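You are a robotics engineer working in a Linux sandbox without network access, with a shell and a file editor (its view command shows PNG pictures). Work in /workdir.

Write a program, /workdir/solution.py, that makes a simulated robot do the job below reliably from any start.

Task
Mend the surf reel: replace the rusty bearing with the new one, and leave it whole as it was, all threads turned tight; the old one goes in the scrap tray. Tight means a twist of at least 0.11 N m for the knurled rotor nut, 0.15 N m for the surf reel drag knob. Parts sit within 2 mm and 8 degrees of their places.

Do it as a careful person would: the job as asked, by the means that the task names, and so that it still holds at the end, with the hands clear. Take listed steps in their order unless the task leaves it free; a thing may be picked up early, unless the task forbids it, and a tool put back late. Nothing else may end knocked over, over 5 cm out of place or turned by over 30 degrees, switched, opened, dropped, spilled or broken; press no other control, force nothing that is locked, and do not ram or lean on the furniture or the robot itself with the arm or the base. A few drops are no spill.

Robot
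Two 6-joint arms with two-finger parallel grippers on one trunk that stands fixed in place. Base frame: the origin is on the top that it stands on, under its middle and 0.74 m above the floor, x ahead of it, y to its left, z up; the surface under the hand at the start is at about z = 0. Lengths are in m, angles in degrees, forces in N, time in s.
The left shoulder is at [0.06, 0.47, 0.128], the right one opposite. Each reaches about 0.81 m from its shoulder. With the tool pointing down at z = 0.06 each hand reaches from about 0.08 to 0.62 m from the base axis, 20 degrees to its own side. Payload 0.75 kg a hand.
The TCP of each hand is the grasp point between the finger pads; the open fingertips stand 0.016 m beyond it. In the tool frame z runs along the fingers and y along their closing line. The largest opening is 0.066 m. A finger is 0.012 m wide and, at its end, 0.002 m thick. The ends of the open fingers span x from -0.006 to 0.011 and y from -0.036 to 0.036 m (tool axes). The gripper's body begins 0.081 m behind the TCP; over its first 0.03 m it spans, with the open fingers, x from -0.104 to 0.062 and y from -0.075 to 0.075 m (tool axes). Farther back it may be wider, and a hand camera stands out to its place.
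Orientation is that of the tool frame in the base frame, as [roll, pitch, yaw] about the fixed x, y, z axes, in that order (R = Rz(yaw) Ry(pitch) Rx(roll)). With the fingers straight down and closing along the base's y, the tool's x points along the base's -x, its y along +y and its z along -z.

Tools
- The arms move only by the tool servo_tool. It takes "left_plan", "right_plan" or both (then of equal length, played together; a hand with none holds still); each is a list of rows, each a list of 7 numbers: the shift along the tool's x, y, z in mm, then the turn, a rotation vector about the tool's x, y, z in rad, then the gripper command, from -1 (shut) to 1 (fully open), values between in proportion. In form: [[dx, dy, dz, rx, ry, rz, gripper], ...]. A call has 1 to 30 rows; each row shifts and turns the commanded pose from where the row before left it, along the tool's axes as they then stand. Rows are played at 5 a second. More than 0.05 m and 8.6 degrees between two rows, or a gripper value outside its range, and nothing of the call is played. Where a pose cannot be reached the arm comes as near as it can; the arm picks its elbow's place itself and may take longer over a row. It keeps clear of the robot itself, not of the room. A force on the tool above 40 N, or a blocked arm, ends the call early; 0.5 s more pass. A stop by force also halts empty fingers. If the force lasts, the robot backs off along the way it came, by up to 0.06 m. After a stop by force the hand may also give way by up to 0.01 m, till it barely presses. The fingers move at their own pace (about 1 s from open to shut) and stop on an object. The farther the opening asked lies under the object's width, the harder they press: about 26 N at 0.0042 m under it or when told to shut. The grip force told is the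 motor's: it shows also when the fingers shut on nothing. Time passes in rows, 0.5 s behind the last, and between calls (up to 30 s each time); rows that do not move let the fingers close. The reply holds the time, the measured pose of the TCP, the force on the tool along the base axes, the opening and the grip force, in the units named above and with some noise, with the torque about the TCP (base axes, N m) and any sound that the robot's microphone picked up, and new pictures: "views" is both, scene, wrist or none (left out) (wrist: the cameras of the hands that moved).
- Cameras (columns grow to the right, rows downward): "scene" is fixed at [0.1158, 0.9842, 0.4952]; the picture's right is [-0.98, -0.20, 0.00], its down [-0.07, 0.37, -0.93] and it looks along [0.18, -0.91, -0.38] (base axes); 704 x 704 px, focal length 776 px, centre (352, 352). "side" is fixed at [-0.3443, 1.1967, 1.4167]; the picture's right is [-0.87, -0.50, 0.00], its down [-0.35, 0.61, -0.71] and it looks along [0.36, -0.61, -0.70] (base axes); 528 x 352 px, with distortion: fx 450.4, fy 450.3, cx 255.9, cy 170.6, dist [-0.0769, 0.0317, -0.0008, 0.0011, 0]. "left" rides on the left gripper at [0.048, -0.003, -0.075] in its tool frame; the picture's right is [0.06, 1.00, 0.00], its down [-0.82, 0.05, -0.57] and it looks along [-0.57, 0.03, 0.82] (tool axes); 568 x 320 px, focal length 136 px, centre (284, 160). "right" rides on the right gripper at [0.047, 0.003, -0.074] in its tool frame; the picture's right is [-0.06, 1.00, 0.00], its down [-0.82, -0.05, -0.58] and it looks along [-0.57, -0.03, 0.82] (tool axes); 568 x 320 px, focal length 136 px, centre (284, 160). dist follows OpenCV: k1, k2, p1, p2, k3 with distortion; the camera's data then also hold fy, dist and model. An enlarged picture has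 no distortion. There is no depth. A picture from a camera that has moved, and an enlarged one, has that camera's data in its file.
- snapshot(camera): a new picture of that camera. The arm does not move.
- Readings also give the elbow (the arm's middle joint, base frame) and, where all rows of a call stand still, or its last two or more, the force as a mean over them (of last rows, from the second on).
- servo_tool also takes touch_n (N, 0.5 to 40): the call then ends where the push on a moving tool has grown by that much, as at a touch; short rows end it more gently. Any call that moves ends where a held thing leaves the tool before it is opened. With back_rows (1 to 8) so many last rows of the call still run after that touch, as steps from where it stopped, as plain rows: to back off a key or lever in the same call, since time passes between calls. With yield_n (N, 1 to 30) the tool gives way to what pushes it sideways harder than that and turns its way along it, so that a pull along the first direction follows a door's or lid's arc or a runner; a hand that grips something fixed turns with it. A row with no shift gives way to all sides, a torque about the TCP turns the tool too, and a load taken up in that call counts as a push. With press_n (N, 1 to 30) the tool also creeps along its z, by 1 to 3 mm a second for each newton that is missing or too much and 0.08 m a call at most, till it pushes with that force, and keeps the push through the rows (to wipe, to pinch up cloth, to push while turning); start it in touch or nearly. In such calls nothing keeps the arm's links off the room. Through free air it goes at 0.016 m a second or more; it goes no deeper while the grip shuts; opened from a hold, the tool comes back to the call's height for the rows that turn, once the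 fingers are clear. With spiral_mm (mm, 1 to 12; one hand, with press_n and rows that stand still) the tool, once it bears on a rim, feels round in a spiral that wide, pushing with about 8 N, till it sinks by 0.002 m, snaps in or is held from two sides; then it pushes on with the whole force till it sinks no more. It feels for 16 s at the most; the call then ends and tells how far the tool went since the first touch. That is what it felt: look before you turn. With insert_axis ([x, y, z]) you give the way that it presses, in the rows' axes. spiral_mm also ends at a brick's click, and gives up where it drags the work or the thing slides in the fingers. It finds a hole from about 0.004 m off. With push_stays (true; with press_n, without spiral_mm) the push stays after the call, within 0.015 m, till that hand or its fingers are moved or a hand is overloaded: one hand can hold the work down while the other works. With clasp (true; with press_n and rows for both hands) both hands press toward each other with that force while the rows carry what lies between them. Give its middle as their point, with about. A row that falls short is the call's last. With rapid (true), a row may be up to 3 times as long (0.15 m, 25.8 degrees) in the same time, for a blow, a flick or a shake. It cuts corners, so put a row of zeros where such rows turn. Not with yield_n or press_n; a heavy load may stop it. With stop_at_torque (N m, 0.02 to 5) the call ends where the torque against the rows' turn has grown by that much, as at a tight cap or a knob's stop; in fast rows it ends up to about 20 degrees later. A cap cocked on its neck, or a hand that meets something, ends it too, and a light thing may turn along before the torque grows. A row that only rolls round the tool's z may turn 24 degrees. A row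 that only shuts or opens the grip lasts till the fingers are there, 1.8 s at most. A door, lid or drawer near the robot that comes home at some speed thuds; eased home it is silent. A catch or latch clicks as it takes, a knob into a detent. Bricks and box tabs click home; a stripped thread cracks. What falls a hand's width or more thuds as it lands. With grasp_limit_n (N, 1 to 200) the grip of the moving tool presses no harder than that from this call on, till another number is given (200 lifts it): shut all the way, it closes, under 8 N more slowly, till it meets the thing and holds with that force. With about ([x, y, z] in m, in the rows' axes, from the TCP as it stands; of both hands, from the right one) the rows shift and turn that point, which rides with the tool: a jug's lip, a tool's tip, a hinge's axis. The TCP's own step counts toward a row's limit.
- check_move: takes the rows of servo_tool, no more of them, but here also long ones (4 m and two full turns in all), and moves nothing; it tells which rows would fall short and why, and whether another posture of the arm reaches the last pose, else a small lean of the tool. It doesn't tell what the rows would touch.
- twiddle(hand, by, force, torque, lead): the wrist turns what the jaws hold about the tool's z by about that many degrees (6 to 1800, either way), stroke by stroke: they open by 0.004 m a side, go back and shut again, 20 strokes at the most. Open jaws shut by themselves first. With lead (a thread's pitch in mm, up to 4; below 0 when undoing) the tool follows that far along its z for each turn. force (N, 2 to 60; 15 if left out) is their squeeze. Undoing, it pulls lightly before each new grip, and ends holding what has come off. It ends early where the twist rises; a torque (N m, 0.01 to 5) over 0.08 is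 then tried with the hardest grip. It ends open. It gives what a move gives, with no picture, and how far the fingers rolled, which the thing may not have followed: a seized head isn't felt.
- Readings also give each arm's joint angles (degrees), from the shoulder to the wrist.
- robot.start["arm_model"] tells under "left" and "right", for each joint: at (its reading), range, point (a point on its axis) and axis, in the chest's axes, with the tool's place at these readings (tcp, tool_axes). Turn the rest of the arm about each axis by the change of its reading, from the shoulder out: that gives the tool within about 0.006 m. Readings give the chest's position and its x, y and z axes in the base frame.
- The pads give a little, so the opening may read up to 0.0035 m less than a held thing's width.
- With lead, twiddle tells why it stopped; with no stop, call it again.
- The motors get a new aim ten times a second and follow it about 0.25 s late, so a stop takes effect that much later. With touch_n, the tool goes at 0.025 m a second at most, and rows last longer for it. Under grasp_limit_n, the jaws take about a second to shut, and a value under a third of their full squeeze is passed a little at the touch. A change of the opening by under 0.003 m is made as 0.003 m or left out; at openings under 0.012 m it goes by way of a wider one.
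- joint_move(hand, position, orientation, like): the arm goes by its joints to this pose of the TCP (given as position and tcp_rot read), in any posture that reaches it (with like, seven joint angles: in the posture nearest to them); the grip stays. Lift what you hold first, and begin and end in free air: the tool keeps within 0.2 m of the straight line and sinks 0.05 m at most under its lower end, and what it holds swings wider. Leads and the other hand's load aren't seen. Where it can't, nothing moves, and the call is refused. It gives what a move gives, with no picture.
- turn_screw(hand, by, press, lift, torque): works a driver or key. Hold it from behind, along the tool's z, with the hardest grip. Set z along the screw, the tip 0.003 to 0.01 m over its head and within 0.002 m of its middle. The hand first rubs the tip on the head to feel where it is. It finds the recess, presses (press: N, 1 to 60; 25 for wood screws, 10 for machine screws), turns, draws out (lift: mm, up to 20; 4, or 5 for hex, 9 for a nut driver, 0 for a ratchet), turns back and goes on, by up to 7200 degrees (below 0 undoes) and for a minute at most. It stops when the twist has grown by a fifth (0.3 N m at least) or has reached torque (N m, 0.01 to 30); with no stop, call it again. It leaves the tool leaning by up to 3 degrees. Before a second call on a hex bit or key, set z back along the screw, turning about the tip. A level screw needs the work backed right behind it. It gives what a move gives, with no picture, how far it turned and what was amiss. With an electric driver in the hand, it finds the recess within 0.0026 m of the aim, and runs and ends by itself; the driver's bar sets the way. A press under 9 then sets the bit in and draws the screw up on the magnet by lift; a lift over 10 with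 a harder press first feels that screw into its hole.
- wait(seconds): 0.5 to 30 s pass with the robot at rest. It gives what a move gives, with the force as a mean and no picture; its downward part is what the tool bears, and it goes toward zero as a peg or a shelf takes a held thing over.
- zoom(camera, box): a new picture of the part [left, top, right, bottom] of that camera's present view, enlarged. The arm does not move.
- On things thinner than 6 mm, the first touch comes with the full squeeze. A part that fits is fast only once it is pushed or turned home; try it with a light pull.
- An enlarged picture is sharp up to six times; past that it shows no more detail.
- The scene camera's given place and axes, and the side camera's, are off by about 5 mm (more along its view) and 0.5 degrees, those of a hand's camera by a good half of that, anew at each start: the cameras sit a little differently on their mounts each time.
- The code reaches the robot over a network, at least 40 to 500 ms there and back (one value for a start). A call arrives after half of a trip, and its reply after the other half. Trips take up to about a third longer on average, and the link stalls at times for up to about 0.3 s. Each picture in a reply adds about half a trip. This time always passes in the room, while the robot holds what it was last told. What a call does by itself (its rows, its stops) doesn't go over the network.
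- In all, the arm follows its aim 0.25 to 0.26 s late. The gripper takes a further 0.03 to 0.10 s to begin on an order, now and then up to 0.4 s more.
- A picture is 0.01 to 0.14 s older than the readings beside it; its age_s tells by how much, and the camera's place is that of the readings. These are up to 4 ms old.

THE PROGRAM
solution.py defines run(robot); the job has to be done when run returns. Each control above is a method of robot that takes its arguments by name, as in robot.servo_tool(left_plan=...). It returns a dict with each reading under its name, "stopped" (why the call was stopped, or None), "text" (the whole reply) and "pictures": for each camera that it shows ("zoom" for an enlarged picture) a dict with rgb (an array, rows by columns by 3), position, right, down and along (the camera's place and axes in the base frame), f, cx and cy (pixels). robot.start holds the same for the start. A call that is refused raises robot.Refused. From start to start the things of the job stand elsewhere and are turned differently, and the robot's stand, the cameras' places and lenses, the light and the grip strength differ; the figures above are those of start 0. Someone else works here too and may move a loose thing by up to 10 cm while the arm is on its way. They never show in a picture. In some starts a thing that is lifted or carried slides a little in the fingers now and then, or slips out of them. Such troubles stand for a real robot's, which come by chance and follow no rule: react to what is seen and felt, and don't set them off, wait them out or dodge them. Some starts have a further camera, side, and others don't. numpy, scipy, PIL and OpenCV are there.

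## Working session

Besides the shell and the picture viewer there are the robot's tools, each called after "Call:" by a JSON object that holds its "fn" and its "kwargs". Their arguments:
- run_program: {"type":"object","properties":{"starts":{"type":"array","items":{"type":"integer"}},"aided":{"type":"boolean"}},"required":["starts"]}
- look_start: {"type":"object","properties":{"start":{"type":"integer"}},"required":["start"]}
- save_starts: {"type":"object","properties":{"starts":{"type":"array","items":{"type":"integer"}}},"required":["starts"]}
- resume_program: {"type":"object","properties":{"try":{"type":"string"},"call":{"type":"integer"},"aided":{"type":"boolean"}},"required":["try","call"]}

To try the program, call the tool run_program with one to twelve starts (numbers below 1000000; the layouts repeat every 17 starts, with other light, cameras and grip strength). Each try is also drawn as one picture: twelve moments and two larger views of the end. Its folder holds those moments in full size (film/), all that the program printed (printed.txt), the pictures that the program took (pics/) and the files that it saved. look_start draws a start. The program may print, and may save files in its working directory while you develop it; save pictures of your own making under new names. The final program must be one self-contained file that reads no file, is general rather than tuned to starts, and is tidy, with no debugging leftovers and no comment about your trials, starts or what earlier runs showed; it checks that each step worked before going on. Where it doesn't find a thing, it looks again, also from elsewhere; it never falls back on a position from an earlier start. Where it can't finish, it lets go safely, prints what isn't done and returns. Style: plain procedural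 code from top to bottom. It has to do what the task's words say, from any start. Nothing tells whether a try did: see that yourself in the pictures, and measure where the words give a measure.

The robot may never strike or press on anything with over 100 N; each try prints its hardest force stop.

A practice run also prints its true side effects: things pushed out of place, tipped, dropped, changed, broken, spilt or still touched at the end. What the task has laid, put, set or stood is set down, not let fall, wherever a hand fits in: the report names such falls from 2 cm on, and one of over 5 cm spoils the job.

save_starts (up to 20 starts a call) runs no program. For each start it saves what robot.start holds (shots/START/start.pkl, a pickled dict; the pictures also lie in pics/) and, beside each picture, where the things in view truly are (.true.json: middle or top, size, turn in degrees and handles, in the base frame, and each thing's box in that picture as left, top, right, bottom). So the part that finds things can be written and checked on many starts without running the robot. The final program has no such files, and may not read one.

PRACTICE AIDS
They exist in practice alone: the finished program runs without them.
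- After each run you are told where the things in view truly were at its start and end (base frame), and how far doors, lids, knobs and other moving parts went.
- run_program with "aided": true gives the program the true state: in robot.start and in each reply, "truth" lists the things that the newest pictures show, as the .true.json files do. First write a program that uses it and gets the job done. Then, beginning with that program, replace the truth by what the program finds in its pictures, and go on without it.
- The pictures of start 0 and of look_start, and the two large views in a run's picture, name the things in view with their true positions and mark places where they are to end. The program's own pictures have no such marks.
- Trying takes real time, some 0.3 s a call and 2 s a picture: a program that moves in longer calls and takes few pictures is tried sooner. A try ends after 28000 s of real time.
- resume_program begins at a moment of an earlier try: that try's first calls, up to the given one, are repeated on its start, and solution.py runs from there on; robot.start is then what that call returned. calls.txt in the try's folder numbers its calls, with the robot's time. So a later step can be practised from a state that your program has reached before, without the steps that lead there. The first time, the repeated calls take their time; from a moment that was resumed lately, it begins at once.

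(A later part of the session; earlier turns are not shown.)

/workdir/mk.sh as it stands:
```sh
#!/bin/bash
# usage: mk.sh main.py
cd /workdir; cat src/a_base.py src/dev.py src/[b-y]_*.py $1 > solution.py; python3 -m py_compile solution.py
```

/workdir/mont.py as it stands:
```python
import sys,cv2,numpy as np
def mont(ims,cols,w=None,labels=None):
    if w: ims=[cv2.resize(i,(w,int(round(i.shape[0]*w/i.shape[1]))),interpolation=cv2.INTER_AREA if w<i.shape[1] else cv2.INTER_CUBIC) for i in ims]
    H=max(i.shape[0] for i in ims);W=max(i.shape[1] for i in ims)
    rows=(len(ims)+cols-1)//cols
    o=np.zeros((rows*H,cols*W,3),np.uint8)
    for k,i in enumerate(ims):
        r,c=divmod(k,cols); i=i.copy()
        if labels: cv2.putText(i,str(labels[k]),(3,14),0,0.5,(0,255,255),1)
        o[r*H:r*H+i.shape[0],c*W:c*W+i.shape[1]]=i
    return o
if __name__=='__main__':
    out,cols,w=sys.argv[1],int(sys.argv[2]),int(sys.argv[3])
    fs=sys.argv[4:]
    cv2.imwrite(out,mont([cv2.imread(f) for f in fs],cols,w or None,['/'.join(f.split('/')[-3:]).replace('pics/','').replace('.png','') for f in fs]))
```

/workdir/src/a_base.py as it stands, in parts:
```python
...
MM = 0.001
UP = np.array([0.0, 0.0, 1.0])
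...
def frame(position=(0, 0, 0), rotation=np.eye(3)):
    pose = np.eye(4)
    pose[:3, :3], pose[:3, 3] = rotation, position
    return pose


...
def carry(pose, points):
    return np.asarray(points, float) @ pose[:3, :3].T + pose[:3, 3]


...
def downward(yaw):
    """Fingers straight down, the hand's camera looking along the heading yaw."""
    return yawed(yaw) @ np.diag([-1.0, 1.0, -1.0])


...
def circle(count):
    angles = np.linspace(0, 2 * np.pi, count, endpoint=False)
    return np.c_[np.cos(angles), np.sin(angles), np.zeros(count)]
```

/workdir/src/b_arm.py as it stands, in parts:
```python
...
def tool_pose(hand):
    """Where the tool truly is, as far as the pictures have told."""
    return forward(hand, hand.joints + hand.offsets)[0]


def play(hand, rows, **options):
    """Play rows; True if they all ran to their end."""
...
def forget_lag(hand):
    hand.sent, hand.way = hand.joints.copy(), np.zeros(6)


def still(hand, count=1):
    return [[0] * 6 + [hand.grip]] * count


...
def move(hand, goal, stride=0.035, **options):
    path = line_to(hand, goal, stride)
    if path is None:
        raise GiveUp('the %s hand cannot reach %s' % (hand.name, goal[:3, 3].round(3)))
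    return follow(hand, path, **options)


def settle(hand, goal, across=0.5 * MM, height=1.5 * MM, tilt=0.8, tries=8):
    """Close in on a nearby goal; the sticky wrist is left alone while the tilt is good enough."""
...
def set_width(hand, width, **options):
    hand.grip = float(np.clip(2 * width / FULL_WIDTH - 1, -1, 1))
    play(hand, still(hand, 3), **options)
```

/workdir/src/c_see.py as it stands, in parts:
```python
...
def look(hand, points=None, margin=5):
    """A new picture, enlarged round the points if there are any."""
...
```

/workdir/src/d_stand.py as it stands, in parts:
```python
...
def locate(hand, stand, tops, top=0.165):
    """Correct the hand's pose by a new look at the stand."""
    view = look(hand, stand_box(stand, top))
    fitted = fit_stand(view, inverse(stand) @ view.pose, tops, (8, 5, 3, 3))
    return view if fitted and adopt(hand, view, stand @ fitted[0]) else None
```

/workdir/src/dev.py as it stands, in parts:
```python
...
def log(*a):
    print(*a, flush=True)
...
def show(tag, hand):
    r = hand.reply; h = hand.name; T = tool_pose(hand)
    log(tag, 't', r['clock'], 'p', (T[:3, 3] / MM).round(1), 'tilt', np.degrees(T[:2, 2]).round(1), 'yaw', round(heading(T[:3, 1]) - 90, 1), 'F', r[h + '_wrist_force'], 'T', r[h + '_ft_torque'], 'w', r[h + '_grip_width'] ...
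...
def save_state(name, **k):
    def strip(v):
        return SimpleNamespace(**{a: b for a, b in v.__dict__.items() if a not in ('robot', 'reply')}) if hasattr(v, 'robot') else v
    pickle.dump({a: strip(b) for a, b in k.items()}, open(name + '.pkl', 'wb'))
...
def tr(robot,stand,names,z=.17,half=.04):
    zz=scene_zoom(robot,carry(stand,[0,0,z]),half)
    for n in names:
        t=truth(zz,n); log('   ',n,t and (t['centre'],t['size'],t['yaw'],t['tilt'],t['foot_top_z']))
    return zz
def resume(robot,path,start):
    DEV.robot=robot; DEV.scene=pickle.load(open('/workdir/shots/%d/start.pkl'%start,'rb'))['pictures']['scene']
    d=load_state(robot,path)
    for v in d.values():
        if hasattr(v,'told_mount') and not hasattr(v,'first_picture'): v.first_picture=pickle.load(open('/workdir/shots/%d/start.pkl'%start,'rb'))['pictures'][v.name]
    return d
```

View /workdir/v/a.png

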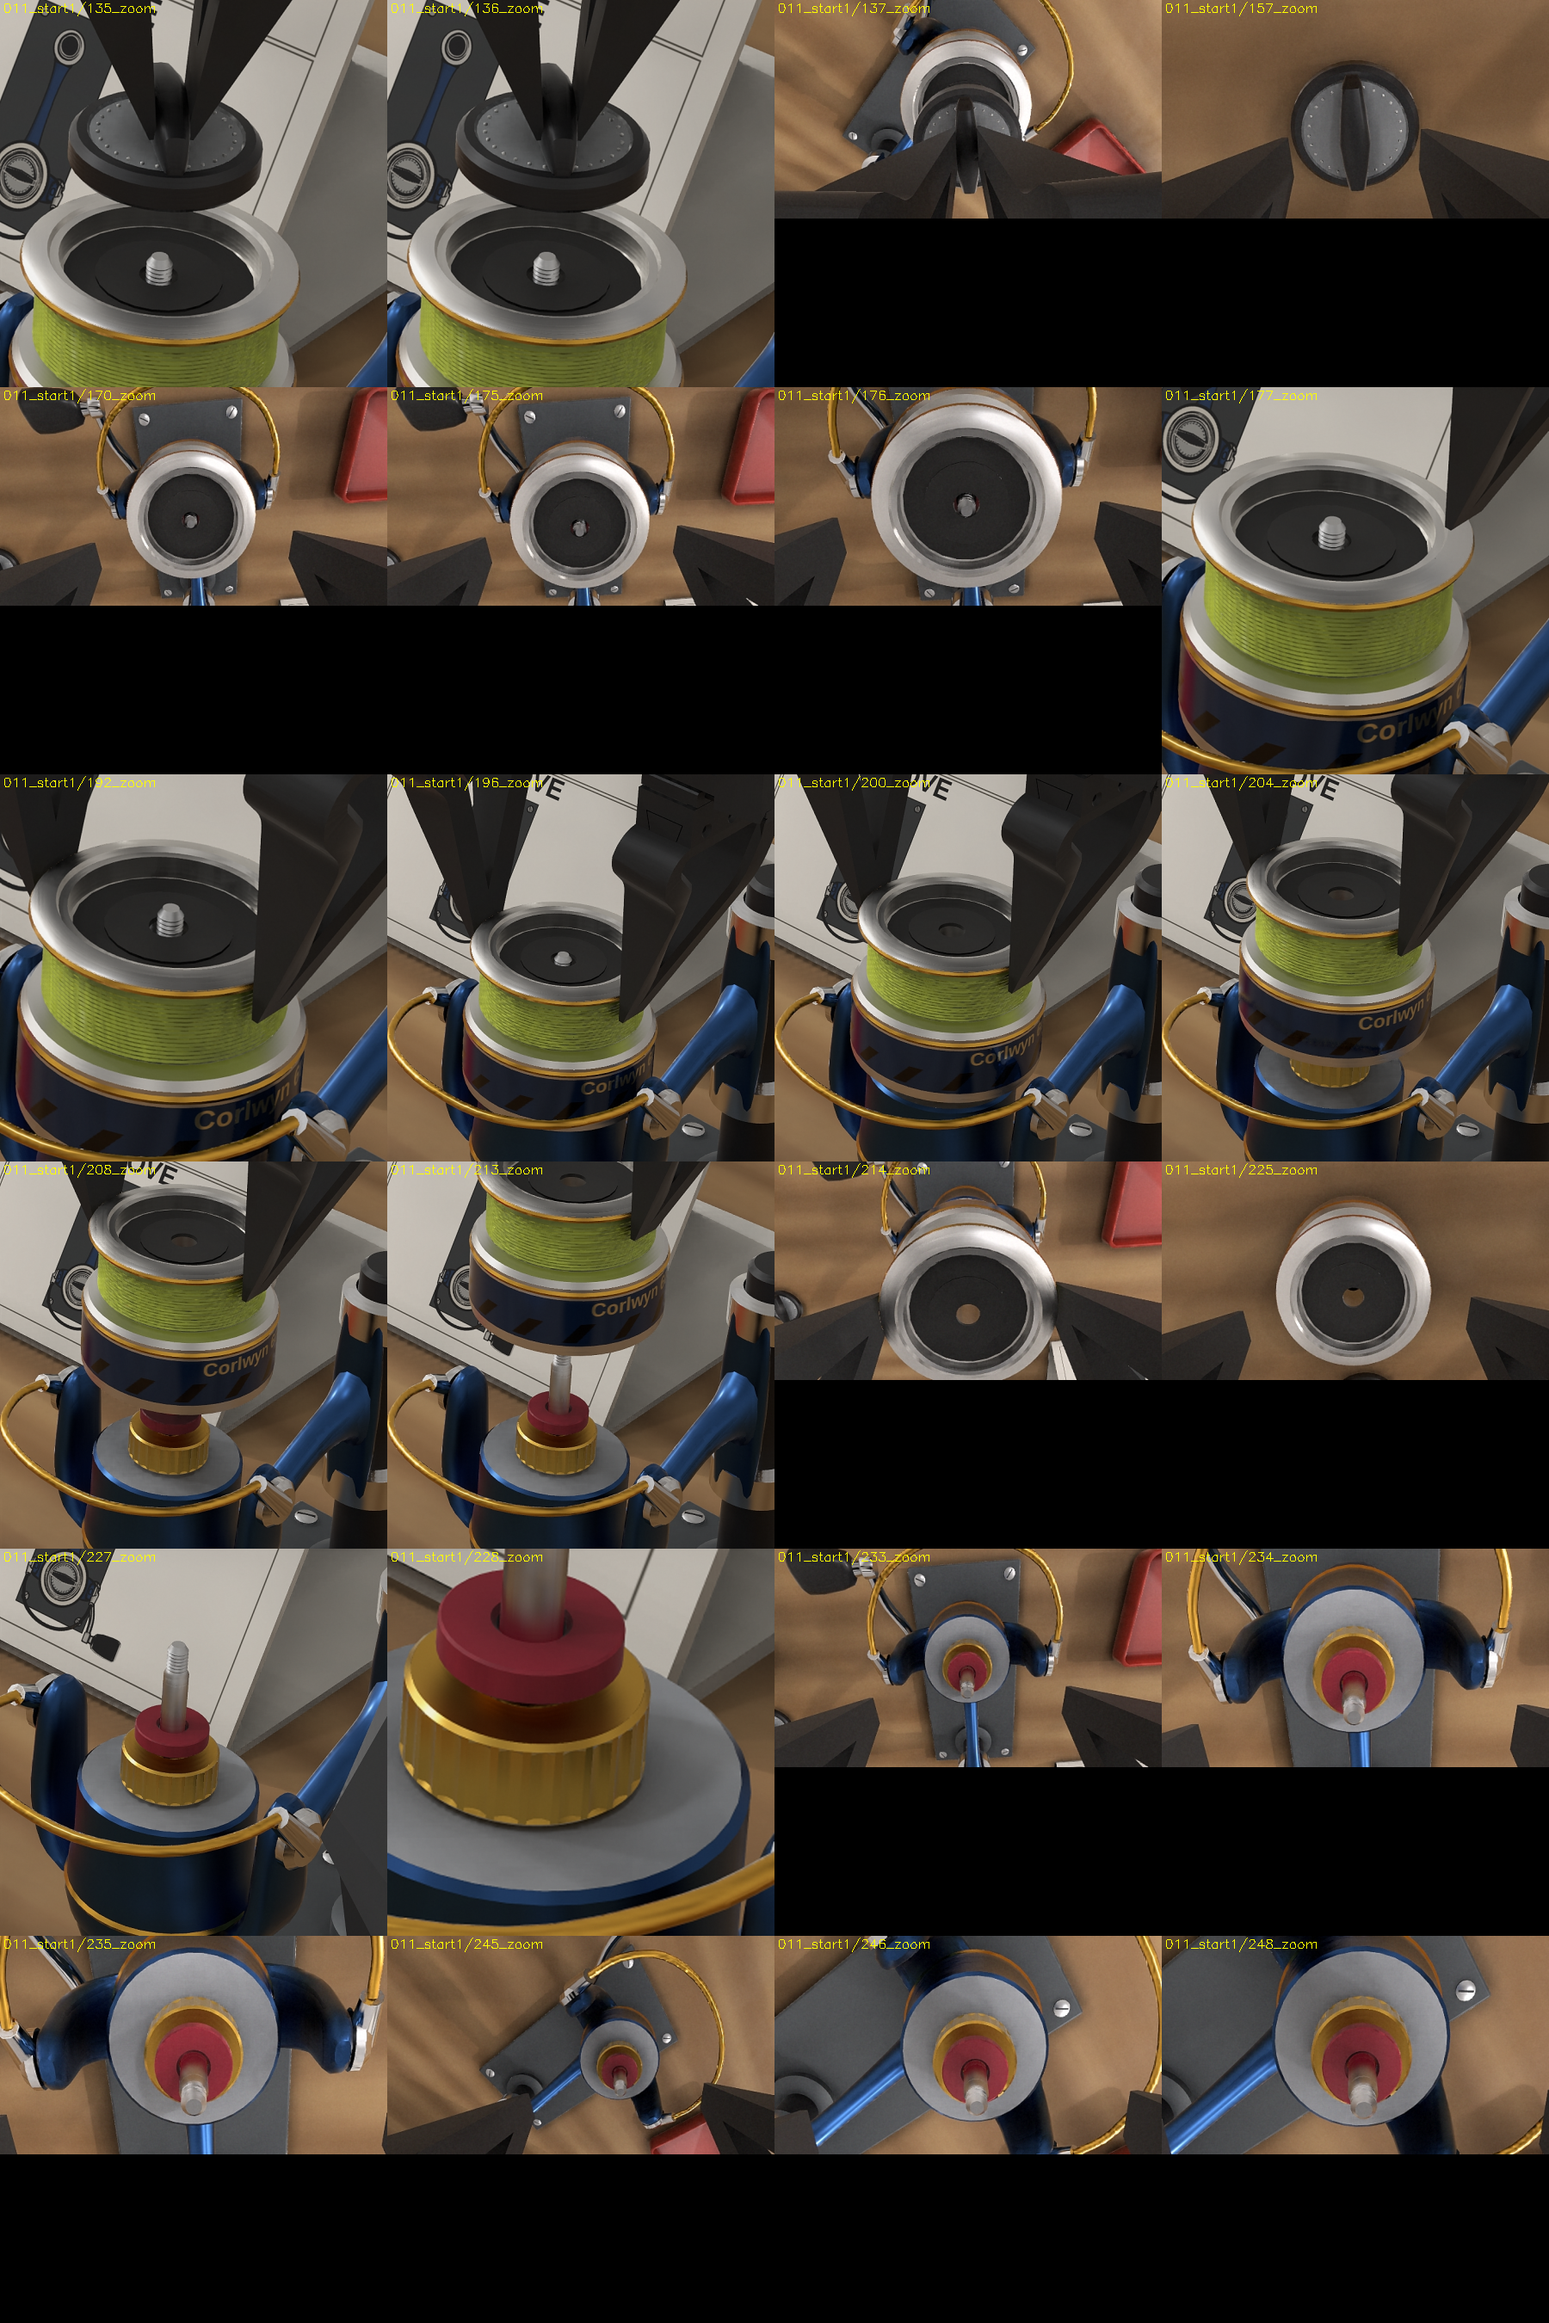

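```bash
cd /workdir; tail -1 runs/011_start1/calls.txt; cat >> src/dev.py <<'EOF'
def go(h,g,stride=.035,**k):
    move(h,g,stride); settle(h,g,**k)
def alltruth(zz):
    for t in zz['truth']:
        if t.get('centre') and t['centre'][1]<.5: log('     T',t['name'],t.get('centre'),t.get('size'),t.get('yaw'),t.get('tilt'),t.get('foot_top_z'))
def roll0(h,deg,rise=0,step=24,**o):
    n=int(np.ceil(abs(deg)/step))
    return play(h,[[0,0,-rise/MM/n,0,0,np.radians(deg/n),h.grip]]*n,**o)
EOF
cat > x2.py <<'EOF'
def putdown(h,spot,z,width,yaw=0):
    go(h,frame(spot+[0,0,.23],downward(yaw)),across=2*MM,height=4*MM)
    go(h,frame(spot+[0,0,z+.012],downward(yaw)),across=1*MM)
    for dz in (.006,.003,.001,-.001,-.003):
        move(h,frame(spot+[0,0,z+dz],downward(yaw)),.004,rest=2); show('down',h)
        if h.reply[h.name+'_wrist_force'][2]>5: break
    set_width(h,width); move(h,frame(spot+[0,0,z+.03],downward(yaw)),.01); look(h,spot+.03*circle(8))
    go(h,frame(spot+[0,0,.23],downward(yaw)),across=2*MM,height=4*MM)
def run(robot):
    d=resume(robot,'011_start1/s3',1); h,stand=d['h'],d['stand']
    at=lambda p,yaw: stand@frame(np.array(p)*MM,downward(yaw))
    W,N,R='red shim washer','knurled rotor nut','reel rotor'
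    set_width(h,.03)
    go(h,at((0,0,200),90)); locate(h,stand,[]); go(h,at((0,0,165),90),.01); go(h,at((0,0,152.5),90),.005,height=.8*MM); show('at washer',h)
    set_width(h,0,grasp_limit_n=15); show('shut',h); tr(robot,stand,[W],z=.14,half=.03); look(h,carry(stand,.14*UP+.015*circle(8)))
    go(h,at((0,0,200),90),.005); tr(robot,stand,[W],z=.16,half=.04); look(h,carry(stand,.185*UP+.015*circle(8)))
    go(h,at((0,0,230),0),across=2*MM,height=4*MM)
    putdown(h,np.array([.38,-.47,0]),.0165,.035)
    go(h,at((0,0,200),90)); locate(h,stand,[]); look(h,carry(stand,.13*UP+.015*circle(8)));  tr(robot,stand,[N],z=.135,half=.02)
    set_width(h,.033)
    go(h,at((0,0,160),90),.01); go(h,at((0,0,142),90),.005,height=.8*MM); show('at nut',h)
    save_state('s4',h=h,stand=stand)
    roll0(h,180); show('rolled',h)
    for k in range(7):
        set_width(h,0,grasp_limit_n=25); show('shut',h); tr(robot,stand,[N,R],z=.135,half=.04)
        if k==0:
            for j in range(6): roll0(h,-5); show('r',h)
            roll0(h,-270,.0008)
        else: roll0(h,-300,.0008)
        show('r',h)
        z0=tool_pose(h)[2,3]
        play(h,[[0,0,-3,0,0,0,-1]]*3+still(h,2)); show('pull',h)
        if tool_pose(h)[2,3]-z0>0.003: break
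        play(h,[[0,0,3,0,0,0,-1]]*3+still(h,1)); set_width(h,.033); roll0(h,300)
    tr(robot,stand,[N,R],z=.135,half=.04)
    save_state('s5',h=h,stand=stand)
EOF
./mk.sh x2.py
```

```text
207 299.2 s zoom
```

Call:
{"fn": "resume_program", "kwargs": {"try": "011_start1", "call": 207, "aided": true}}

```text
start 1: the program ran to its end; ended at 498 s after 113 calls; force stops 0; side effects: none; picture: runs/012_start1/film.png
truly, at the start (base frame, m): new bearing middle [0.482, -0.169, 0.005], turned 61.0 degrees; reel rotor middle [0.275, -0.18, 0.114], turned -90.0 degrees; surf reel spool middle [0.29, -0.18, 0.141], turned -90.0 degrees; surf reel drag knob middle [0.29, -0.18, 0.169], turned -90.0 degrees; scrap top [0.29, 0.01, 0.004], turned -90.0 degrees; yellow ferrule cap middle [0.345, 0.56, 0.009], turned 90.0 degrees; winding check middle [0.245, 0.56, 0.005], turned -90.0 degrees; tapered fore grip middle [0.375, 0.63, 0.017], turned -90.0 degrees; red lock nut middle [0.245, 0.63, 0.007], turned 90.0 degrees; reel seat middle [0.375, 0.7, 0.037], turned -90.0 degrees; scrap tray middle [0.29, 0.01, 0.012], turned -90.0 degrees
truly, at the end (base frame, m): new bearing middle [0.482, -0.169, 0.005], turned 61.0 degrees; reel rotor middle [0.276, -0.185, 0.114], turned -67.0 degrees; red shim washer middle [0.29, -0.18, 0.143], turned 83.0 degrees; surf reel spool middle [0.298, -0.4, 0.024], turned -88.0 degrees; knurled rotor nut middle [0.29, -0.18, 0.136], turned -173.0 degrees; surf reel drag knob middle [0.381, -0.4, 0.009], turned -2.0 degrees; scrap top [0.29, 0.01, 0.004], turned -90.0 degrees; scrap tray middle [0.29, 0.01, 0.012], turned -90.0 degrees; yellow ferrule cap middle [0.345, 0.56, 0.009], turned 90.0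 degrees; winding check middle [0.245, 0.56, 0.005], turned -90.0 degrees; tapered fore grip middle [0.375, 0.63, 0.017], turned -90.0 degrees; red lock nut middle [0.245, 0.63, 0.007], turned 90.0 degrees; reel seat middle [0.375, 0.7, 0.037], turned -90.0 degrees; leaflet middle [0.541, 0.131, 0.133], turned -89.0 degrees
  143.1] tilt [-1.  -0.7] yaw -148.1 F [0.3, 2.6, -10.8] T [0.13, -0.06, -0.01] w 0.0239 22.8  []
shut t 437.4 p [ 290.5 -181.5  142.6] tilt [-0.6 -0.5] yaw -88.0 F [-1.4, 0.5, 4.5] T [-0.04, 0.06, 0.05] w 0.0239 22.5  []
    knurled rotor nut ([0.29, -0.18, 0.132], [0.025, 0.025, 0.01], 72.0, 0, [0.127, 0.137])
    reel rotor ([0.276, -0.185, 0.114], [0.094, 0.079, 0.064], -67.0, 0, [0.082, 0.146])
r t 441.4 p [ 290.5 -181.8  143. ] tilt [-0.7 -0.4] yaw -148.4 F [0.3, 2.6, 0.5] T [-0.15, -0.04, -0.03] w 0.0239 22.3  []
pull t 443.3 p [ 290.  -182.3  145.1] tilt [-1.  -0.7] yaw -148.0 F [0.8, 2.9, -11.2] T [0.1, -0.08, -0.02] w 0.0239 22.6  []
shut t 452.8 p [ 290.1 -181.7  143.1] tilt [-0.7 -0.4] yaw -88.1 F [-0.9, 0.5, 4.6] T [-0.07, 0.05, -0.02] w 0.0239 22.5  []
    knurled rotor nut ([0.29, -0.18, 0.133], [0.025, 0.025, 0.01], 10.0, 0, [0.128, 0.138])
    reel rotor ([0.276, -0.185, 0.114], [0.094, 0.079, 0.064], -67.0, 0, [0.082, 0.146])
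r t 456.7 p [ 290.7 -181.8  143.7] tilt [-0.7 -0.4] yaw -148.4 F [-0.6, 1.3, 0.6] T [-0.16, -0.05, 0.01] w 0.0239 22.3  []
pull t 458.7 p [ 290.5 -182.1  145.5] tilt [-1.  -0.7] yaw -148.1 F [2.9, 3.0, -13.1] T [0.09, -0.13, -0.02] w 0.0239 22.2  []
shut t 468.3 p [ 290.3 -181.5  144.4] tilt [-0.6 -0.4] yaw -88.0 F [-2.2, 0.4, 4.7] T [-0.13, 0.09, 0.02] w 0.0239 22.7  []
    knurled rotor nut ([0.29, -0.18, 0.134], [0.025, 0.025, 0.01], -49.0, 0, [0.129, 0.139])
    reel rotor ([0.276, -0.185, 0.114], [0.094, 0.079, 0.064], -67.0, 0, [0.082, 0.146])
r t 472.2 p [ 290.8 -181.7  145. ] tilt [-0.6 -0.5] yaw -148.5 F [-0.9, 1.7, 1.2] T [-0.11, -0.05, -0.02] w 0.0239 22.5  []
pull t 474.0 p [ 290.3 -182.1  147.1] tilt [-0.9 -0.8] yaw -148.1 F [2.4, 3.8, -12.1] T [0.14, -0.1, 0.01] w 0.0239 22.6  []
shut t 483.4 p [ 290.3 -181.   145.4] tilt [-0.8 -0.4] yaw -88.2 F [-0.1, 1.1, 2.3] T [-0.03, 0.03, -0.04] w 0.0239 22.9  []
    knurled rotor nut ([0.29, -0.18, 0.135], [0.025, 0.025, 0.01], -110.0, 0, [0.13, 0.14])
    reel rotor ([0.276, -0.185, 0.114], [0.094, 0.079, 0.064], -67.0, 0, [0.082, 0.146])
r t 487.3 p [ 290.7 -181.9  145.9] tilt [-0.7 -0.4] yaw -148.6 F [0.0, 1.9, 0.3] T [-0.13, -0.02, -0.03] w 0.0239 22.5  []
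pull t 489.3 p [ 290.1 -182.3  148.5] tilt [-1.2 -0.8] yaw -148.0 F [0.1, 1.3, -12.0] T [0.1, -0.04, 0.01] w 0.0239 22.4  []
    knurled rotor nut ([0.29, -0.18, 0.136], [0.025, 0.025, 0.01], -173.0, 0, [0.131, 0.141])
    reel rotor ([0.276, -0.185, 0.114], [0.094, 0.079, 0.064], -67.0, 0, [0.082, 0.146])
```

```bash
cd /workdir; grep -v "^     T" runs/012_start1/printed.txt | head -52; python3 mont.py v/a.png 4 400 runs/012_start1/pics/*zoom.png
```

```text
NOT settled [ 0.3 -0.4 -1. ] [ 0.2 -0.2 -0.1]
stand fit 1 34 49 0 [-0.1 -0.7 -0.4] [ 0.11 -0.01 -0.02]
settled 4 [-0.3  0.  -1. ] [-0.4  0.5  0. ]
settled 0 [-0.1 -0.3  0.5] [-0.  -0.2 -0.1]
at washer t 322.8 p [ 292.3 -181.1  152. ] tilt [-0.2  0. ] yaw -268.4 F [0.6, -0.4, 0.4] T [-0.09, 0.03, -0.02] w 0.0302 0.1  []
shut t 325.0 p [ 290.9 -180.3  151.6] tilt [-0.3  0. ] yaw -268.2 F [-0.6, 0.9, 5.9] T [-0.05, 0.04, 0.01] w 0.0179 12.7  []
    red shim washer ([0.29, -0.18, 0.139], [0.019, 0.019, 0.004], -92.0, 0, [0.137, 0.141])
stopped stopped in row 9 (right hand): the held thing left the tool; the commanded pose is now the measured one []
settled 4 [-0.2 -0.3  0.2] [ 0.1 -0.   0.3]
    red shim washer ([0.29, -0.18, 0.139], [0.019, 0.019, 0.004], -72.0, 0, [0.137, 0.141])
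settled 0 [-0.8  1.8  0.9] [-0.1  0.2  0.2]
settled 1 [-0.1  0.5 -2.7] [-0.   0.7 -0.1]
settled 2 [0.  0.4 0.3] [0.  0.  0.3]
down t 348.8 p [ 379.1 -470.1   21.4] tilt [-0.3 -0. ] yaw 0.0 F [0.6, -0.1, 1.4] T [0.01, 0.09, -0.01] w 0.0 16.8  []
down t 350.3 p [ 378.8 -470.    18.7] tilt [-0.5 -0. ] yaw 0.0 F [0.6, -0.2, 1.0] T [0.02, 0.07, 0.0] w 0.0 16.7  []
down t 351.8 p [ 380.6 -469.3   17.5] tilt [0.2 0.2] yaw 0.5 F [0.0, -0.1, 1.1] T [0.05, 0.04, -0.02] w 0.0 17.5  []
down t 353.3 p [ 380.5 -470.1   16.7] tilt [ 0.2 -0.1] yaw -0.5 F [0.3, -0.3, 1.3] T [0.04, 0.09, 0.02] w 0.0 16.8  []
down t 354.7 p [ 380.5 -470.1   16.5] tilt [0.2 0.2] yaw -0.2 F [-5.4, -0.3, 19.5] T [0.02, 0.32, -0.01] w 0.0 16.9  []
settled 1 [-0.1  0.7  0.9] [ 0.1 -0.1  0.4]
settled 4 [-0.2  0.1  0.9] [ 0.4 -0.1 -0.1]
stand fit 5 28 46 0 [-0.5 -0.2 -0.1] [ 0.06 -0.11  0.01]
    knurled rotor nut ([0.29, -0.18, 0.129], [0.025, 0.025, 0.01], -90.0, 0, [0.124, 0.134])
settled 1 [-0.1 -0.4  0.2] [-0.1  0.4  0.3]
settled 1 [ 0.1 -0.   0.7] [ 0.  -0.2 -0.2]
at nut t 381.5 p [ 292.1 -181.4  141.3] tilt [-0.2 -0. ] yaw -268.2 F [0.3, -0.6, 0.6] T [-0.04, 0.08, -0.04] w 0.032 0.1  []
rolled t 383.9 p [ 292.2 -181.2  140.6] tilt [-0.4 -0. ] yaw -87.6 F [-1.1, 0.5, 3.9] T [-0.03, 0.04, -0.01] w 0.032 0.0  []
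shut t 385.7 p [ 290.3 -180.8  140.5] tilt [-0.6 -0.1] yaw -87.8 F [-1.4, 0.8, 8.5] T [-0.06, 0.03, 0.02] w 0.0237 22.9  []
    knurled rotor nut ([0.29, -0.18, 0.129], [0.025, 0.025, 0.01], -90.0, 0, [0.124, 0.134])
    reel rotor ([0.301, -0.17, 0.114], [0.094, 0.079, 0.064], 130.0, 0, [0.082, 0.146])
r t 387.2 p [ 290.2 -180.8  140.5] tilt [-0.6 -0. ] yaw -84.3 F [-2.6, -0.5, 5.4] T [-0.02, -0.1, -0.2] w 0.0239 23.5  []
r t 388.4 p [ 290.1 -180.9  140.5] tilt [-0.6 -0.1] yaw -79.6 F [-2.4, 0.1, 5.7] T [-0.04, -0.16, -0.21] w 0.0239 23.2  []
r t 389.4 p [ 290.1 -181.   140.5] tilt [-0.6 -0.1] yaw -74.6 F [-3.9, -2.4, 5.3] T [0.03, -0.06, -0.2] w 0.0239 23.6  []
r t 390.4 p [ 290.  -181.   140.5] tilt [-0.7 -0.1] yaw -69.7 F [-3.9, -1.5, 4.9] T [0.02, -0.08, -0.17] w 0.0239 22.9  []
r t 391.4 p [ 289.9 -181.   140.6] tilt [-0.7 -0.1] yaw -64.0 F [-4.2, -1.0, 4.9] T [0.08, -0.14, -0.14] w 0.0239 23.4  []
r t 392.4 p [ 289.8 -181.1  140.6] tilt [-0.7 -0.1] yaw -59.0 F [-3.6, -1.4, 5.6] T [-0.02, -0.13, -0.13] w 0.0239 23.4  []
r t 395.7 p [ 291.1 -181.6  141.1] tilt [-0.4 -0.2] yaw -148.7 F [-1.2, 1.0, 4.1] T [-0.12, 0.02, -0.02] w 0.0239 23.4  []
pull t 397.5 p [ 291.1 -181.8  141.7] tilt [-0.6 -0.6] yaw -148.3 F [1.4, 3.4, -12.3] T [0.11, -0.16, -0.06] w 0.0239 23.2  []
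shut t 407.5 p [ 290.3 -181.   140.9] tilt [-0.6 -0.2] yaw -88.0 F [-2.9, -1.0, 2.0] T [0.03, -0.07, -0.06] w 0.0237 23.0  []
    knurled rotor nut ([0.29, -0.18, 0.13], [0.025, 0.025, 0.01], -162.0, 0, [0.125, 0.135])
    reel rotor ([0.276, -0.185, 0.114], [0.094, 0.079, 0.064], -68.0, 0, [0.082, 0.146])
r t 411.4 p [ 291.1 -181.5  141.4] tilt [-0.5 -0.4] yaw -148.4 F [0.2, -0.5, 4.1] T [-0.09, -0.02, 0.02] w 0.0237 23.4  []
pull t 413.2 p [ 290.5 -181.9  142.4] tilt [-0.8 -0.6] yaw -148.1 F [2.2, 4.3, -11.1] T [0.09, -0.11, 0.01] w 0.0237 23.2  []
shut t 422.4 p [ 290.4 -182.1  140.9] tilt [-0.6 -0.4] yaw -87.9 F [-2.2, -1.0, 3.2] T [-0.03, 0.08, -0.02] w 0.0239 22.3  []
    knurled rotor nut ([0.29, -0.18, 0.131], [0.025, 0.025, 0.01], 135.0, 0, [0.126, 0.136])
    reel rotor ([0.276, -0.185, 0.114], [0.094, 0.079, 0.064], -67.0, 0, [0.082, 0.146])
r t 426.3 p [ 290.3 -182.2  141.8] tilt [-0.6 -0.4] yaw -148.5 F [-3.6, -3.5, 5.2] T [-0.04, -0.12, 0.01] w 0.0239 22.3  []
pull t 428.1 p [ 290.1 -182.2  143.1] tilt [-1.  -0.7] yaw -148.1 F [0.3, 2.6, -10.8] T [0.13, -0.06, -0.01] w 0.0239 22.8  []
shut t 437.4 p [ 290.5 -181.5  142.6] tilt [-0.6 -0.5] yaw -88.0 F [-1.4, 0.5, 4.5] T [-0.04, 0.06, 0.05] w 0.0239 22.5  []
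    knurled rotor nut ([0.29, -0.18, 0.132], [0.025, 0.025, 0.01], 72.0, 0, [0.127, 0.137])
    reel rotor ([0.276, -0.185, 0.114], [0.094, 0.079, 0.064], -67.0, 0, [0.082, 0.146])
r t 441.4 p [ 290.5 -181.8  143. ] tilt [-0.7 -0.4] yaw -148.4 F [0.3, 2.6, 0.5] T [-0.15, -0.04, -0.03] w 0.0239 22.3  []
pull t 443.3 p [ 290.  -182.3  145.1] tilt [-1.  -0.7] yaw -148.0 F [0.8, 2.9, -11.2] T [0.1, -0.08, -0.02] w 0.0239 22.6  []
```

View /workdir/v/a.png

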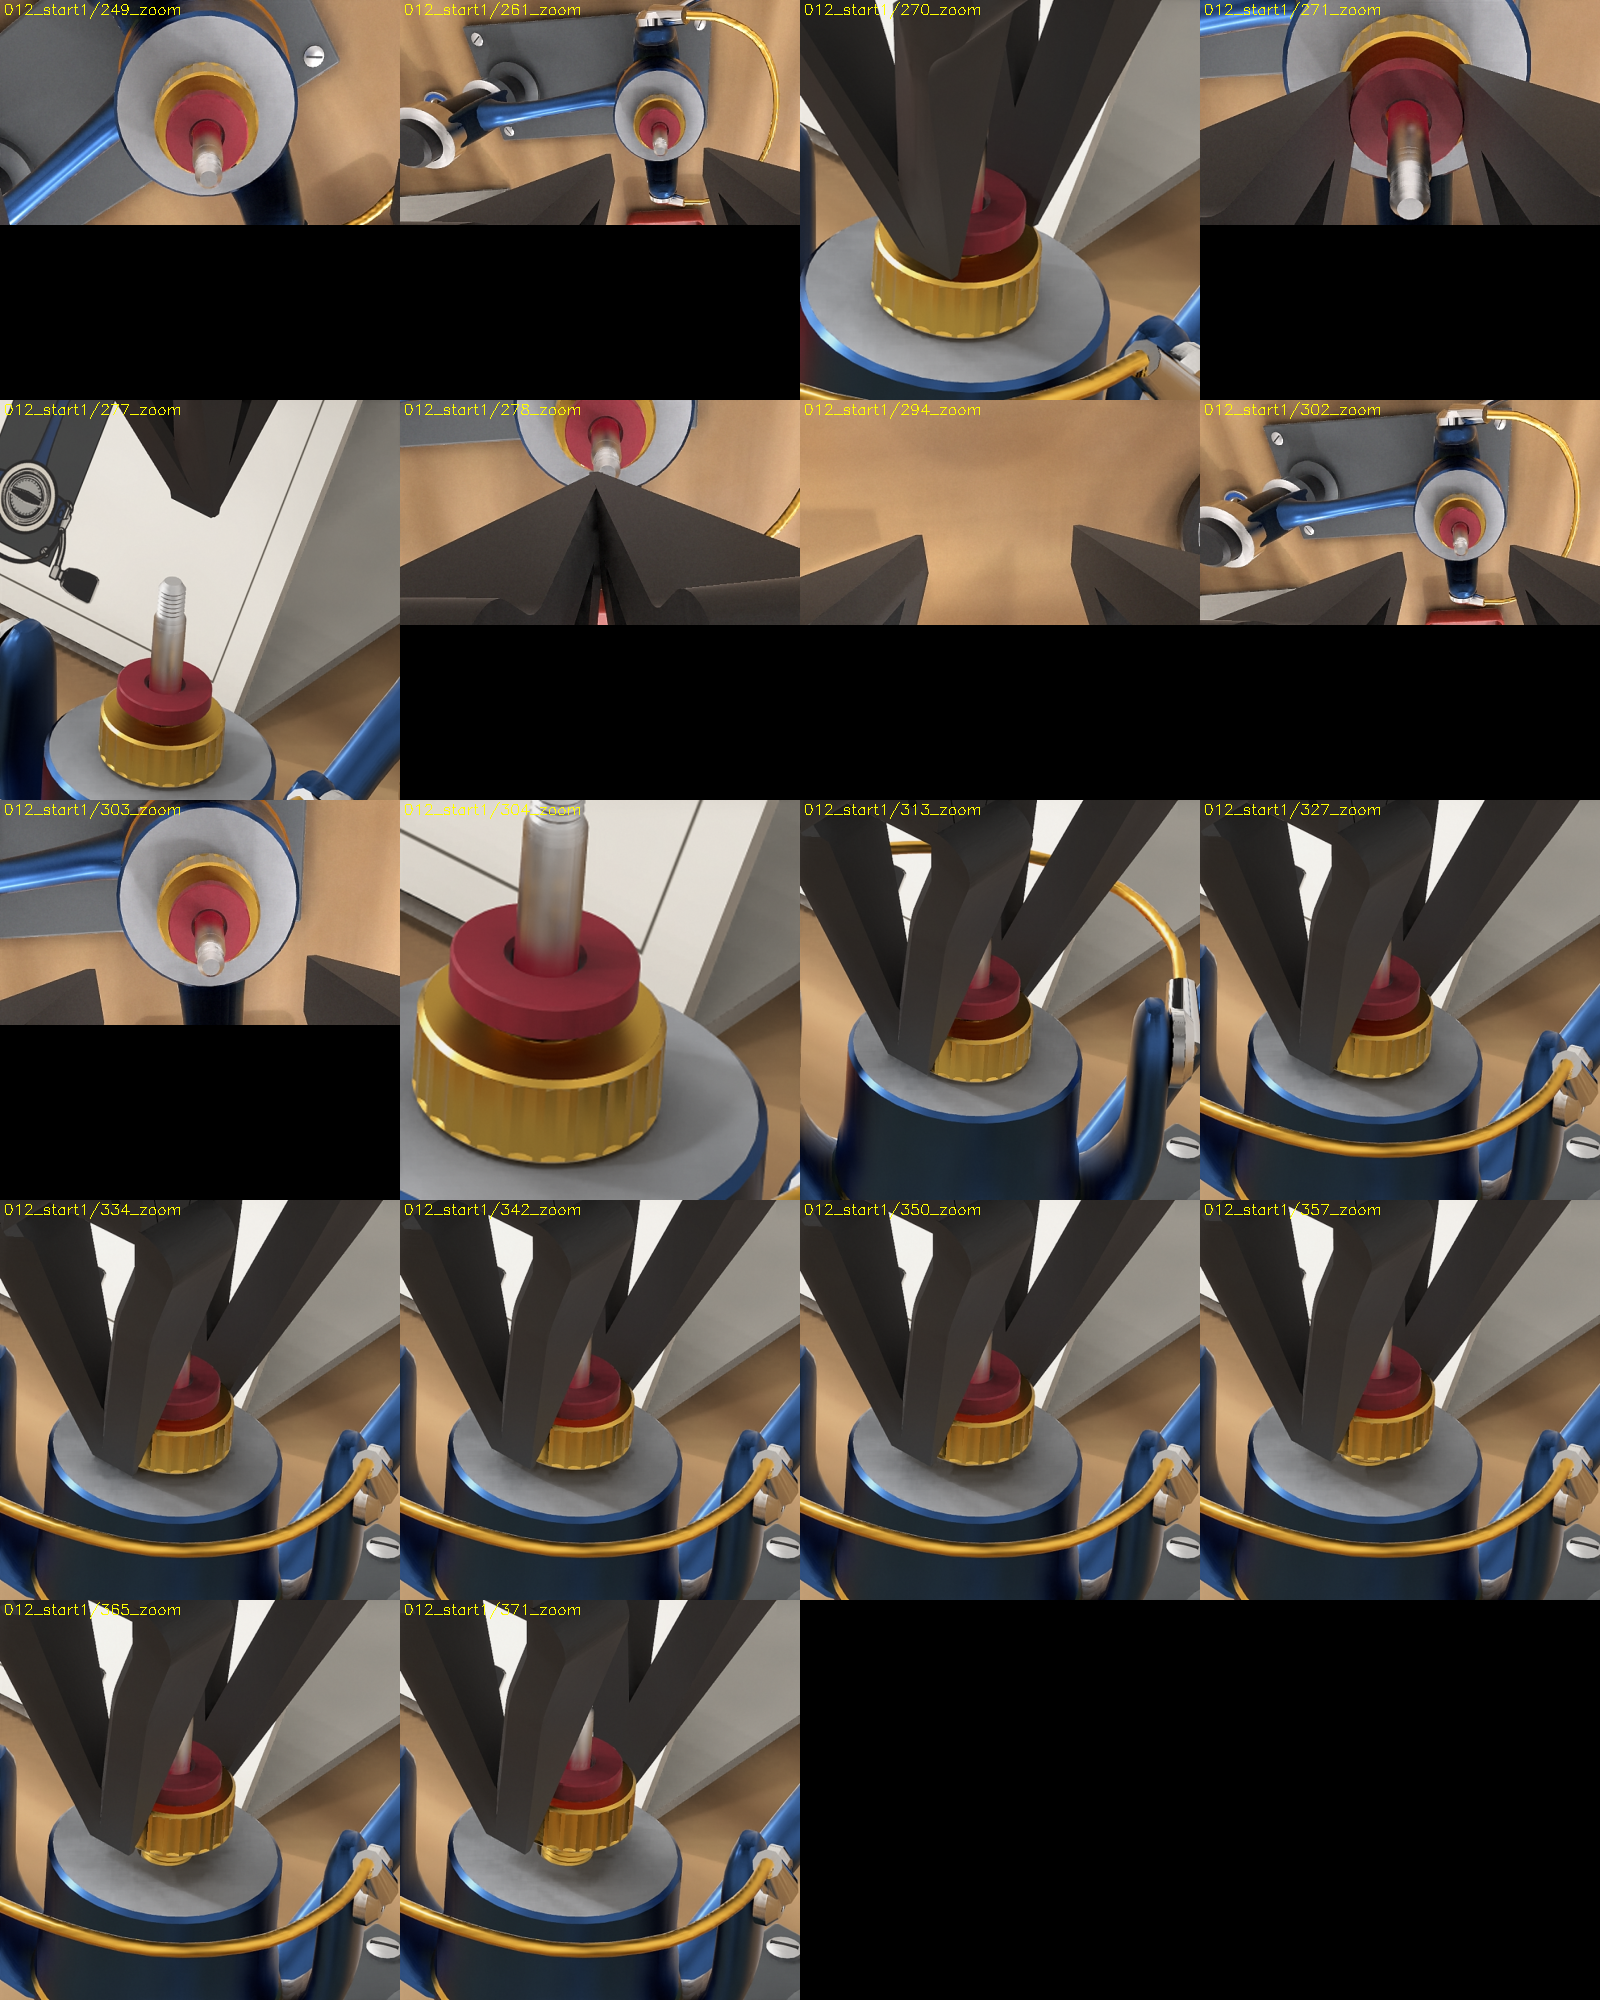

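```bash
cd /workdir; tail -1 runs/012_start1/calls.txt; cat >> src/dev.py <<'EOF'
def putdown0(h,spot,z,width,yaw=0):
    go(h,frame(spot+[0,0,.23],downward(yaw)),across=2*MM,height=4*MM)
    go(h,frame(spot+[0,0,z+.012],downward(yaw)),across=1*MM)
    for dz in (.006,.003,.001,-.001,-.003,-.005):
        move(h,frame(spot+[0,0,z+dz],downward(yaw)),.004,rest=2); show('down',h)
        if h.reply[h.name+'_wrist_force'][2]>5: break
    set_width(h,width); move(h,frame(spot+[0,0,z+.03],downward(yaw)),.01); look(h,spot+.03*circle(8))
    go(h,frame(spot+[0,0,.23],downward(yaw)),across=2*MM,height=4*MM)
EOF
cat > x2.py <<'EOF'
def run(robot):
    d=resume(robot,'012_start1/s5',1); h,stand=d['h'],d['stand']
    at=lambda p,yaw: stand@frame(np.array(p)*MM,downward(yaw))
    W,N,R='red shim washer','knurled rotor nut','reel rotor'
    for k in range(9):
        play(h,[[0,0,2.7,0,0,0,-1]]*3+still(h,1)); set_width(h,.033); roll0(h,180)
        set_width(h,0,grasp_limit_n=25); show('shut',h)
        roll0(h,-180,.0006)
        z0=tool_pose(h)[2,3]
        play(h,[[0,0,-3,0,0,0,-1]]*3+still(h,2)); show('pull',h);  tr(robot,stand,[N,W],z=.135,half=.04)
        if h.reply['right_wrist_force'][2]>-6: break
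    forget_lag(h)
    go(h,at((-1.5,0,180),210),.005); tr(robot,stand,[N,W],z=.15,half=.04)
    go(h,at((-1.5,0,205),210),.005); tr(robot,stand,[N,W],z=.15,half=.04); tr(robot,stand,[],z=.135,half=.02)
    go(h,at((0,0,230),0),across=2*MM,height=4*MM)
    putdown0(h,np.array([.38,-.47,0]),.0175,.04)
    set_width(h,.054)
    for yaw in (0,113):
        go(h,at((0,0,200),yaw)); locate(h,stand,[]); look(h,carry(stand,np.r_[.12*UP+.02*circle(8),[[0,0,.17]]]))
    save_state('s6',h=h,stand=stand)
    go(h,at((-1,-2,150),113),.01); go(h,at((-1,-2,125),113),.005); show('at rotor',h)
    set_width(h,0,grasp_limit_n=25); show('shut',h); tr(robot,stand,[R],z=.12,half=.06); look(h,carry(stand,.124*UP+.03*circle(8)))
    for z in (130,140,160,180,200,225):
        go(h,at((-1,-2,z),113),.005,tries=2); show('up',h); tr(robot,stand,[R],z=.13,half=.07)
    look(h)
    go(h,at((-1,-2,235),90))
    putdown0(h,np.array([.28,-.50,0]),.043,.06,90)
    alltruth(tr(robot,stand,[],z=.125,half=.06)); tr(robot,stand,[],z=.09,half=.02); tr(robot,stand,[],z=.135,half=.02);  tr(robot,stand,[],z=.16,half=.015)
    for yaw in (90,0):
        go(h,at((0,0,200),yaw)); locate(h,stand,[]); look(h,carry(stand,np.r_[.09*UP+.02*circle(8),[[0,0,.17]]]))
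    save_state('s7',h=h,stand=stand)
EOF
./mk.sh x2.py
```

```text
320 497.3 s zoom
```

Call:
{"fn": "resume_program", "kwargs": {"try": "012_start1", "call": 320, "aided": true}}

```text
start 1: the program ran to its end; ended at 809 s after 204 calls; force stops 37, the hardest at 63 N; side effects: none; picture: runs/013_start1/film.png
truly, at the start (base frame, m): new bearing middle [0.482, -0.169, 0.005], turned 61.0 degrees; reel rotor middle [0.275, -0.18, 0.114], turned -90.0 degrees; surf reel spool middle [0.29, -0.18, 0.141], turned -90.0 degrees; surf reel drag knob middle [0.29, -0.18, 0.169], turned -90.0 degrees; scrap top [0.29, 0.01, 0.004], turned -90.0 degrees; yellow ferrule cap middle [0.345, 0.56, 0.009], turned 90.0 degrees; winding check middle [0.245, 0.56, 0.005], turned -90.0 degrees; tapered fore grip middle [0.375, 0.63, 0.017], turned -90.0 degrees; red lock nut middle [0.245, 0.63, 0.007], turned 90.0 degrees; reel seat middle [0.375, 0.7, 0.037], turned -90.0 degrees; scrap tray middle [0.29, 0.01, 0.012], turned -90.0 degrees
truly, at the end (base frame, m): new bearing middle [0.482, -0.169, 0.005], turned 61.0 degrees; reel rotor middle [0.276, -0.181, 0.114], turned -84.0 degrees; red shim washer middle [0.381, -0.469, 0.002], turned 175.0 degrees; surf reel spool middle [0.298, -0.4, 0.024], turned -88.0 degrees; knurled rotor nut middle [0.29, -0.18, 0.129], turned -90.0 degrees; surf reel drag knob middle [0.381, -0.4, 0.009], turned -2.0 degrees; scrap top [0.29, 0.01, 0.004], turned -90.0 degrees; scrap tray middle [0.29, 0.01, 0.012], turned -90.0 degrees; yellow ferrule cap middle [0.345, 0.56, 0.009], turned 90.0 degrees; winding check middle [0.245, 0.56, 0.005], turned -90.0 degrees; tapered fore grip middle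 [0.375, 0.63, 0.017], turned -90.0 degrees; red lock nut middle [0.245, 0.63, 0.007], turned 90.0 degrees; reel seat middle [0.375, 0.7, 0.037], turned -90.0 degrees; leaflet middle [0.541, 0.131, 0.133], turned -89.0 degrees
7, -0.4] T [-0.41, 0.43, 0.06] w 0.0096 33.1 stopped in row 7 (right hand): the force on the tool passed its limit at 42 N (the readings are from after the stop); the commanded pose is now the measured one ['stops so far: 35, the hardest at 63 N', 'stopped in row 7 (right hand): the force on the tool passed its limit at 42 N (the readings are from after the stop); the commanded pose is now the measured one']
stopped stopped in row 7 (right hand): the force on the tool passed its limit at 42 N (the readings are from after the stop); the commanded pose is now the measured one []
down t 776.7 p [ 289.5 -188.8  157. ] tilt [10.  23.8] yaw -256.9 F [0.3, 1.0, 1.5] T [-0.38, 0.43, 0.08] w 0.0099 32.8 stopped in row 7 (right hand): the force on the tool passed its limit at 42 N (the readings are from after the stop); the commanded pose is now the measured one ['stops so far: 36, the hardest at 63 N', 'stopped in row 7 (right hand): the force on the tool passed its limit at 42 N (the readings are from after the stop); the commanded pose is now the measured one']
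stopped stopped in row 8 (right hand): the force on the tool passed its limit at 43 N (the readings are from after the stop); the commanded pose is now the measured one []
down t 779.0 p [ 289.5 -189.7  157.8] tilt [10.3 24.9] yaw -258.2 F [1.0, 0.2, 1.8] T [-0.14, 0.35, 0.02] w 0.0094 32.8 stopped in row 8 (right hand): the force on the tool passed its limit at 43 N (the readings are from after the stop); the commanded pose is now the measured one ['stops so far: 37, the hardest at 63 N', 'stopped in row 8 (right hand): the force on the tool passed its limit at 43 N (the readings are from after the stop); the commanded pose is now the measured one']
settled 1 [-0.7 -0.4  0.8] [ 0.5 -0.3 -0.3]
     T new bearing [0.482, -0.169, 0.005] [0.024, 0.024, 0.009] 61.0 0 [0.0, 0.009]
     T reel rotor [0.276, -0.181, 0.114] [0.094, 0.079, 0.064] -84.0 0 [0.082, 0.146]
     T red shim washer [0.381, -0.469, 0.002] [0.019, 0.019, 0.004] 175.0 0 [0.0, 0.004]
     T surf reel spool [0.298, -0.4, 0.024] [0.059, 0.059, 0.048] -88.0 0 [0.0, 0.048]
     T knurled rotor nut [0.29, -0.18, 0.129] [0.025, 0.025, 0.01] -90.0 0 [0.124, 0.134]
     T surf reel drag knob [0.381, -0.4, 0.009] [0.039, 0.039, 0.018] -2.0 0 [0.0, 0.018]
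settled 1 [ 0.1 -0.3 -0.1] [ 0.5  0.3 -0. ]
stand fit 9 39 55 0 [-0.9 -0.3 -0. ] [ 0.06 -0.16 -0.03]
settled 3 [ 0.4  0.1 -0.7] [-0.2  0.3 -0.1]
stand fit 11 47 66 0 [0.7 2.5 0.1] [-0.27  0.12 -0.05]
```

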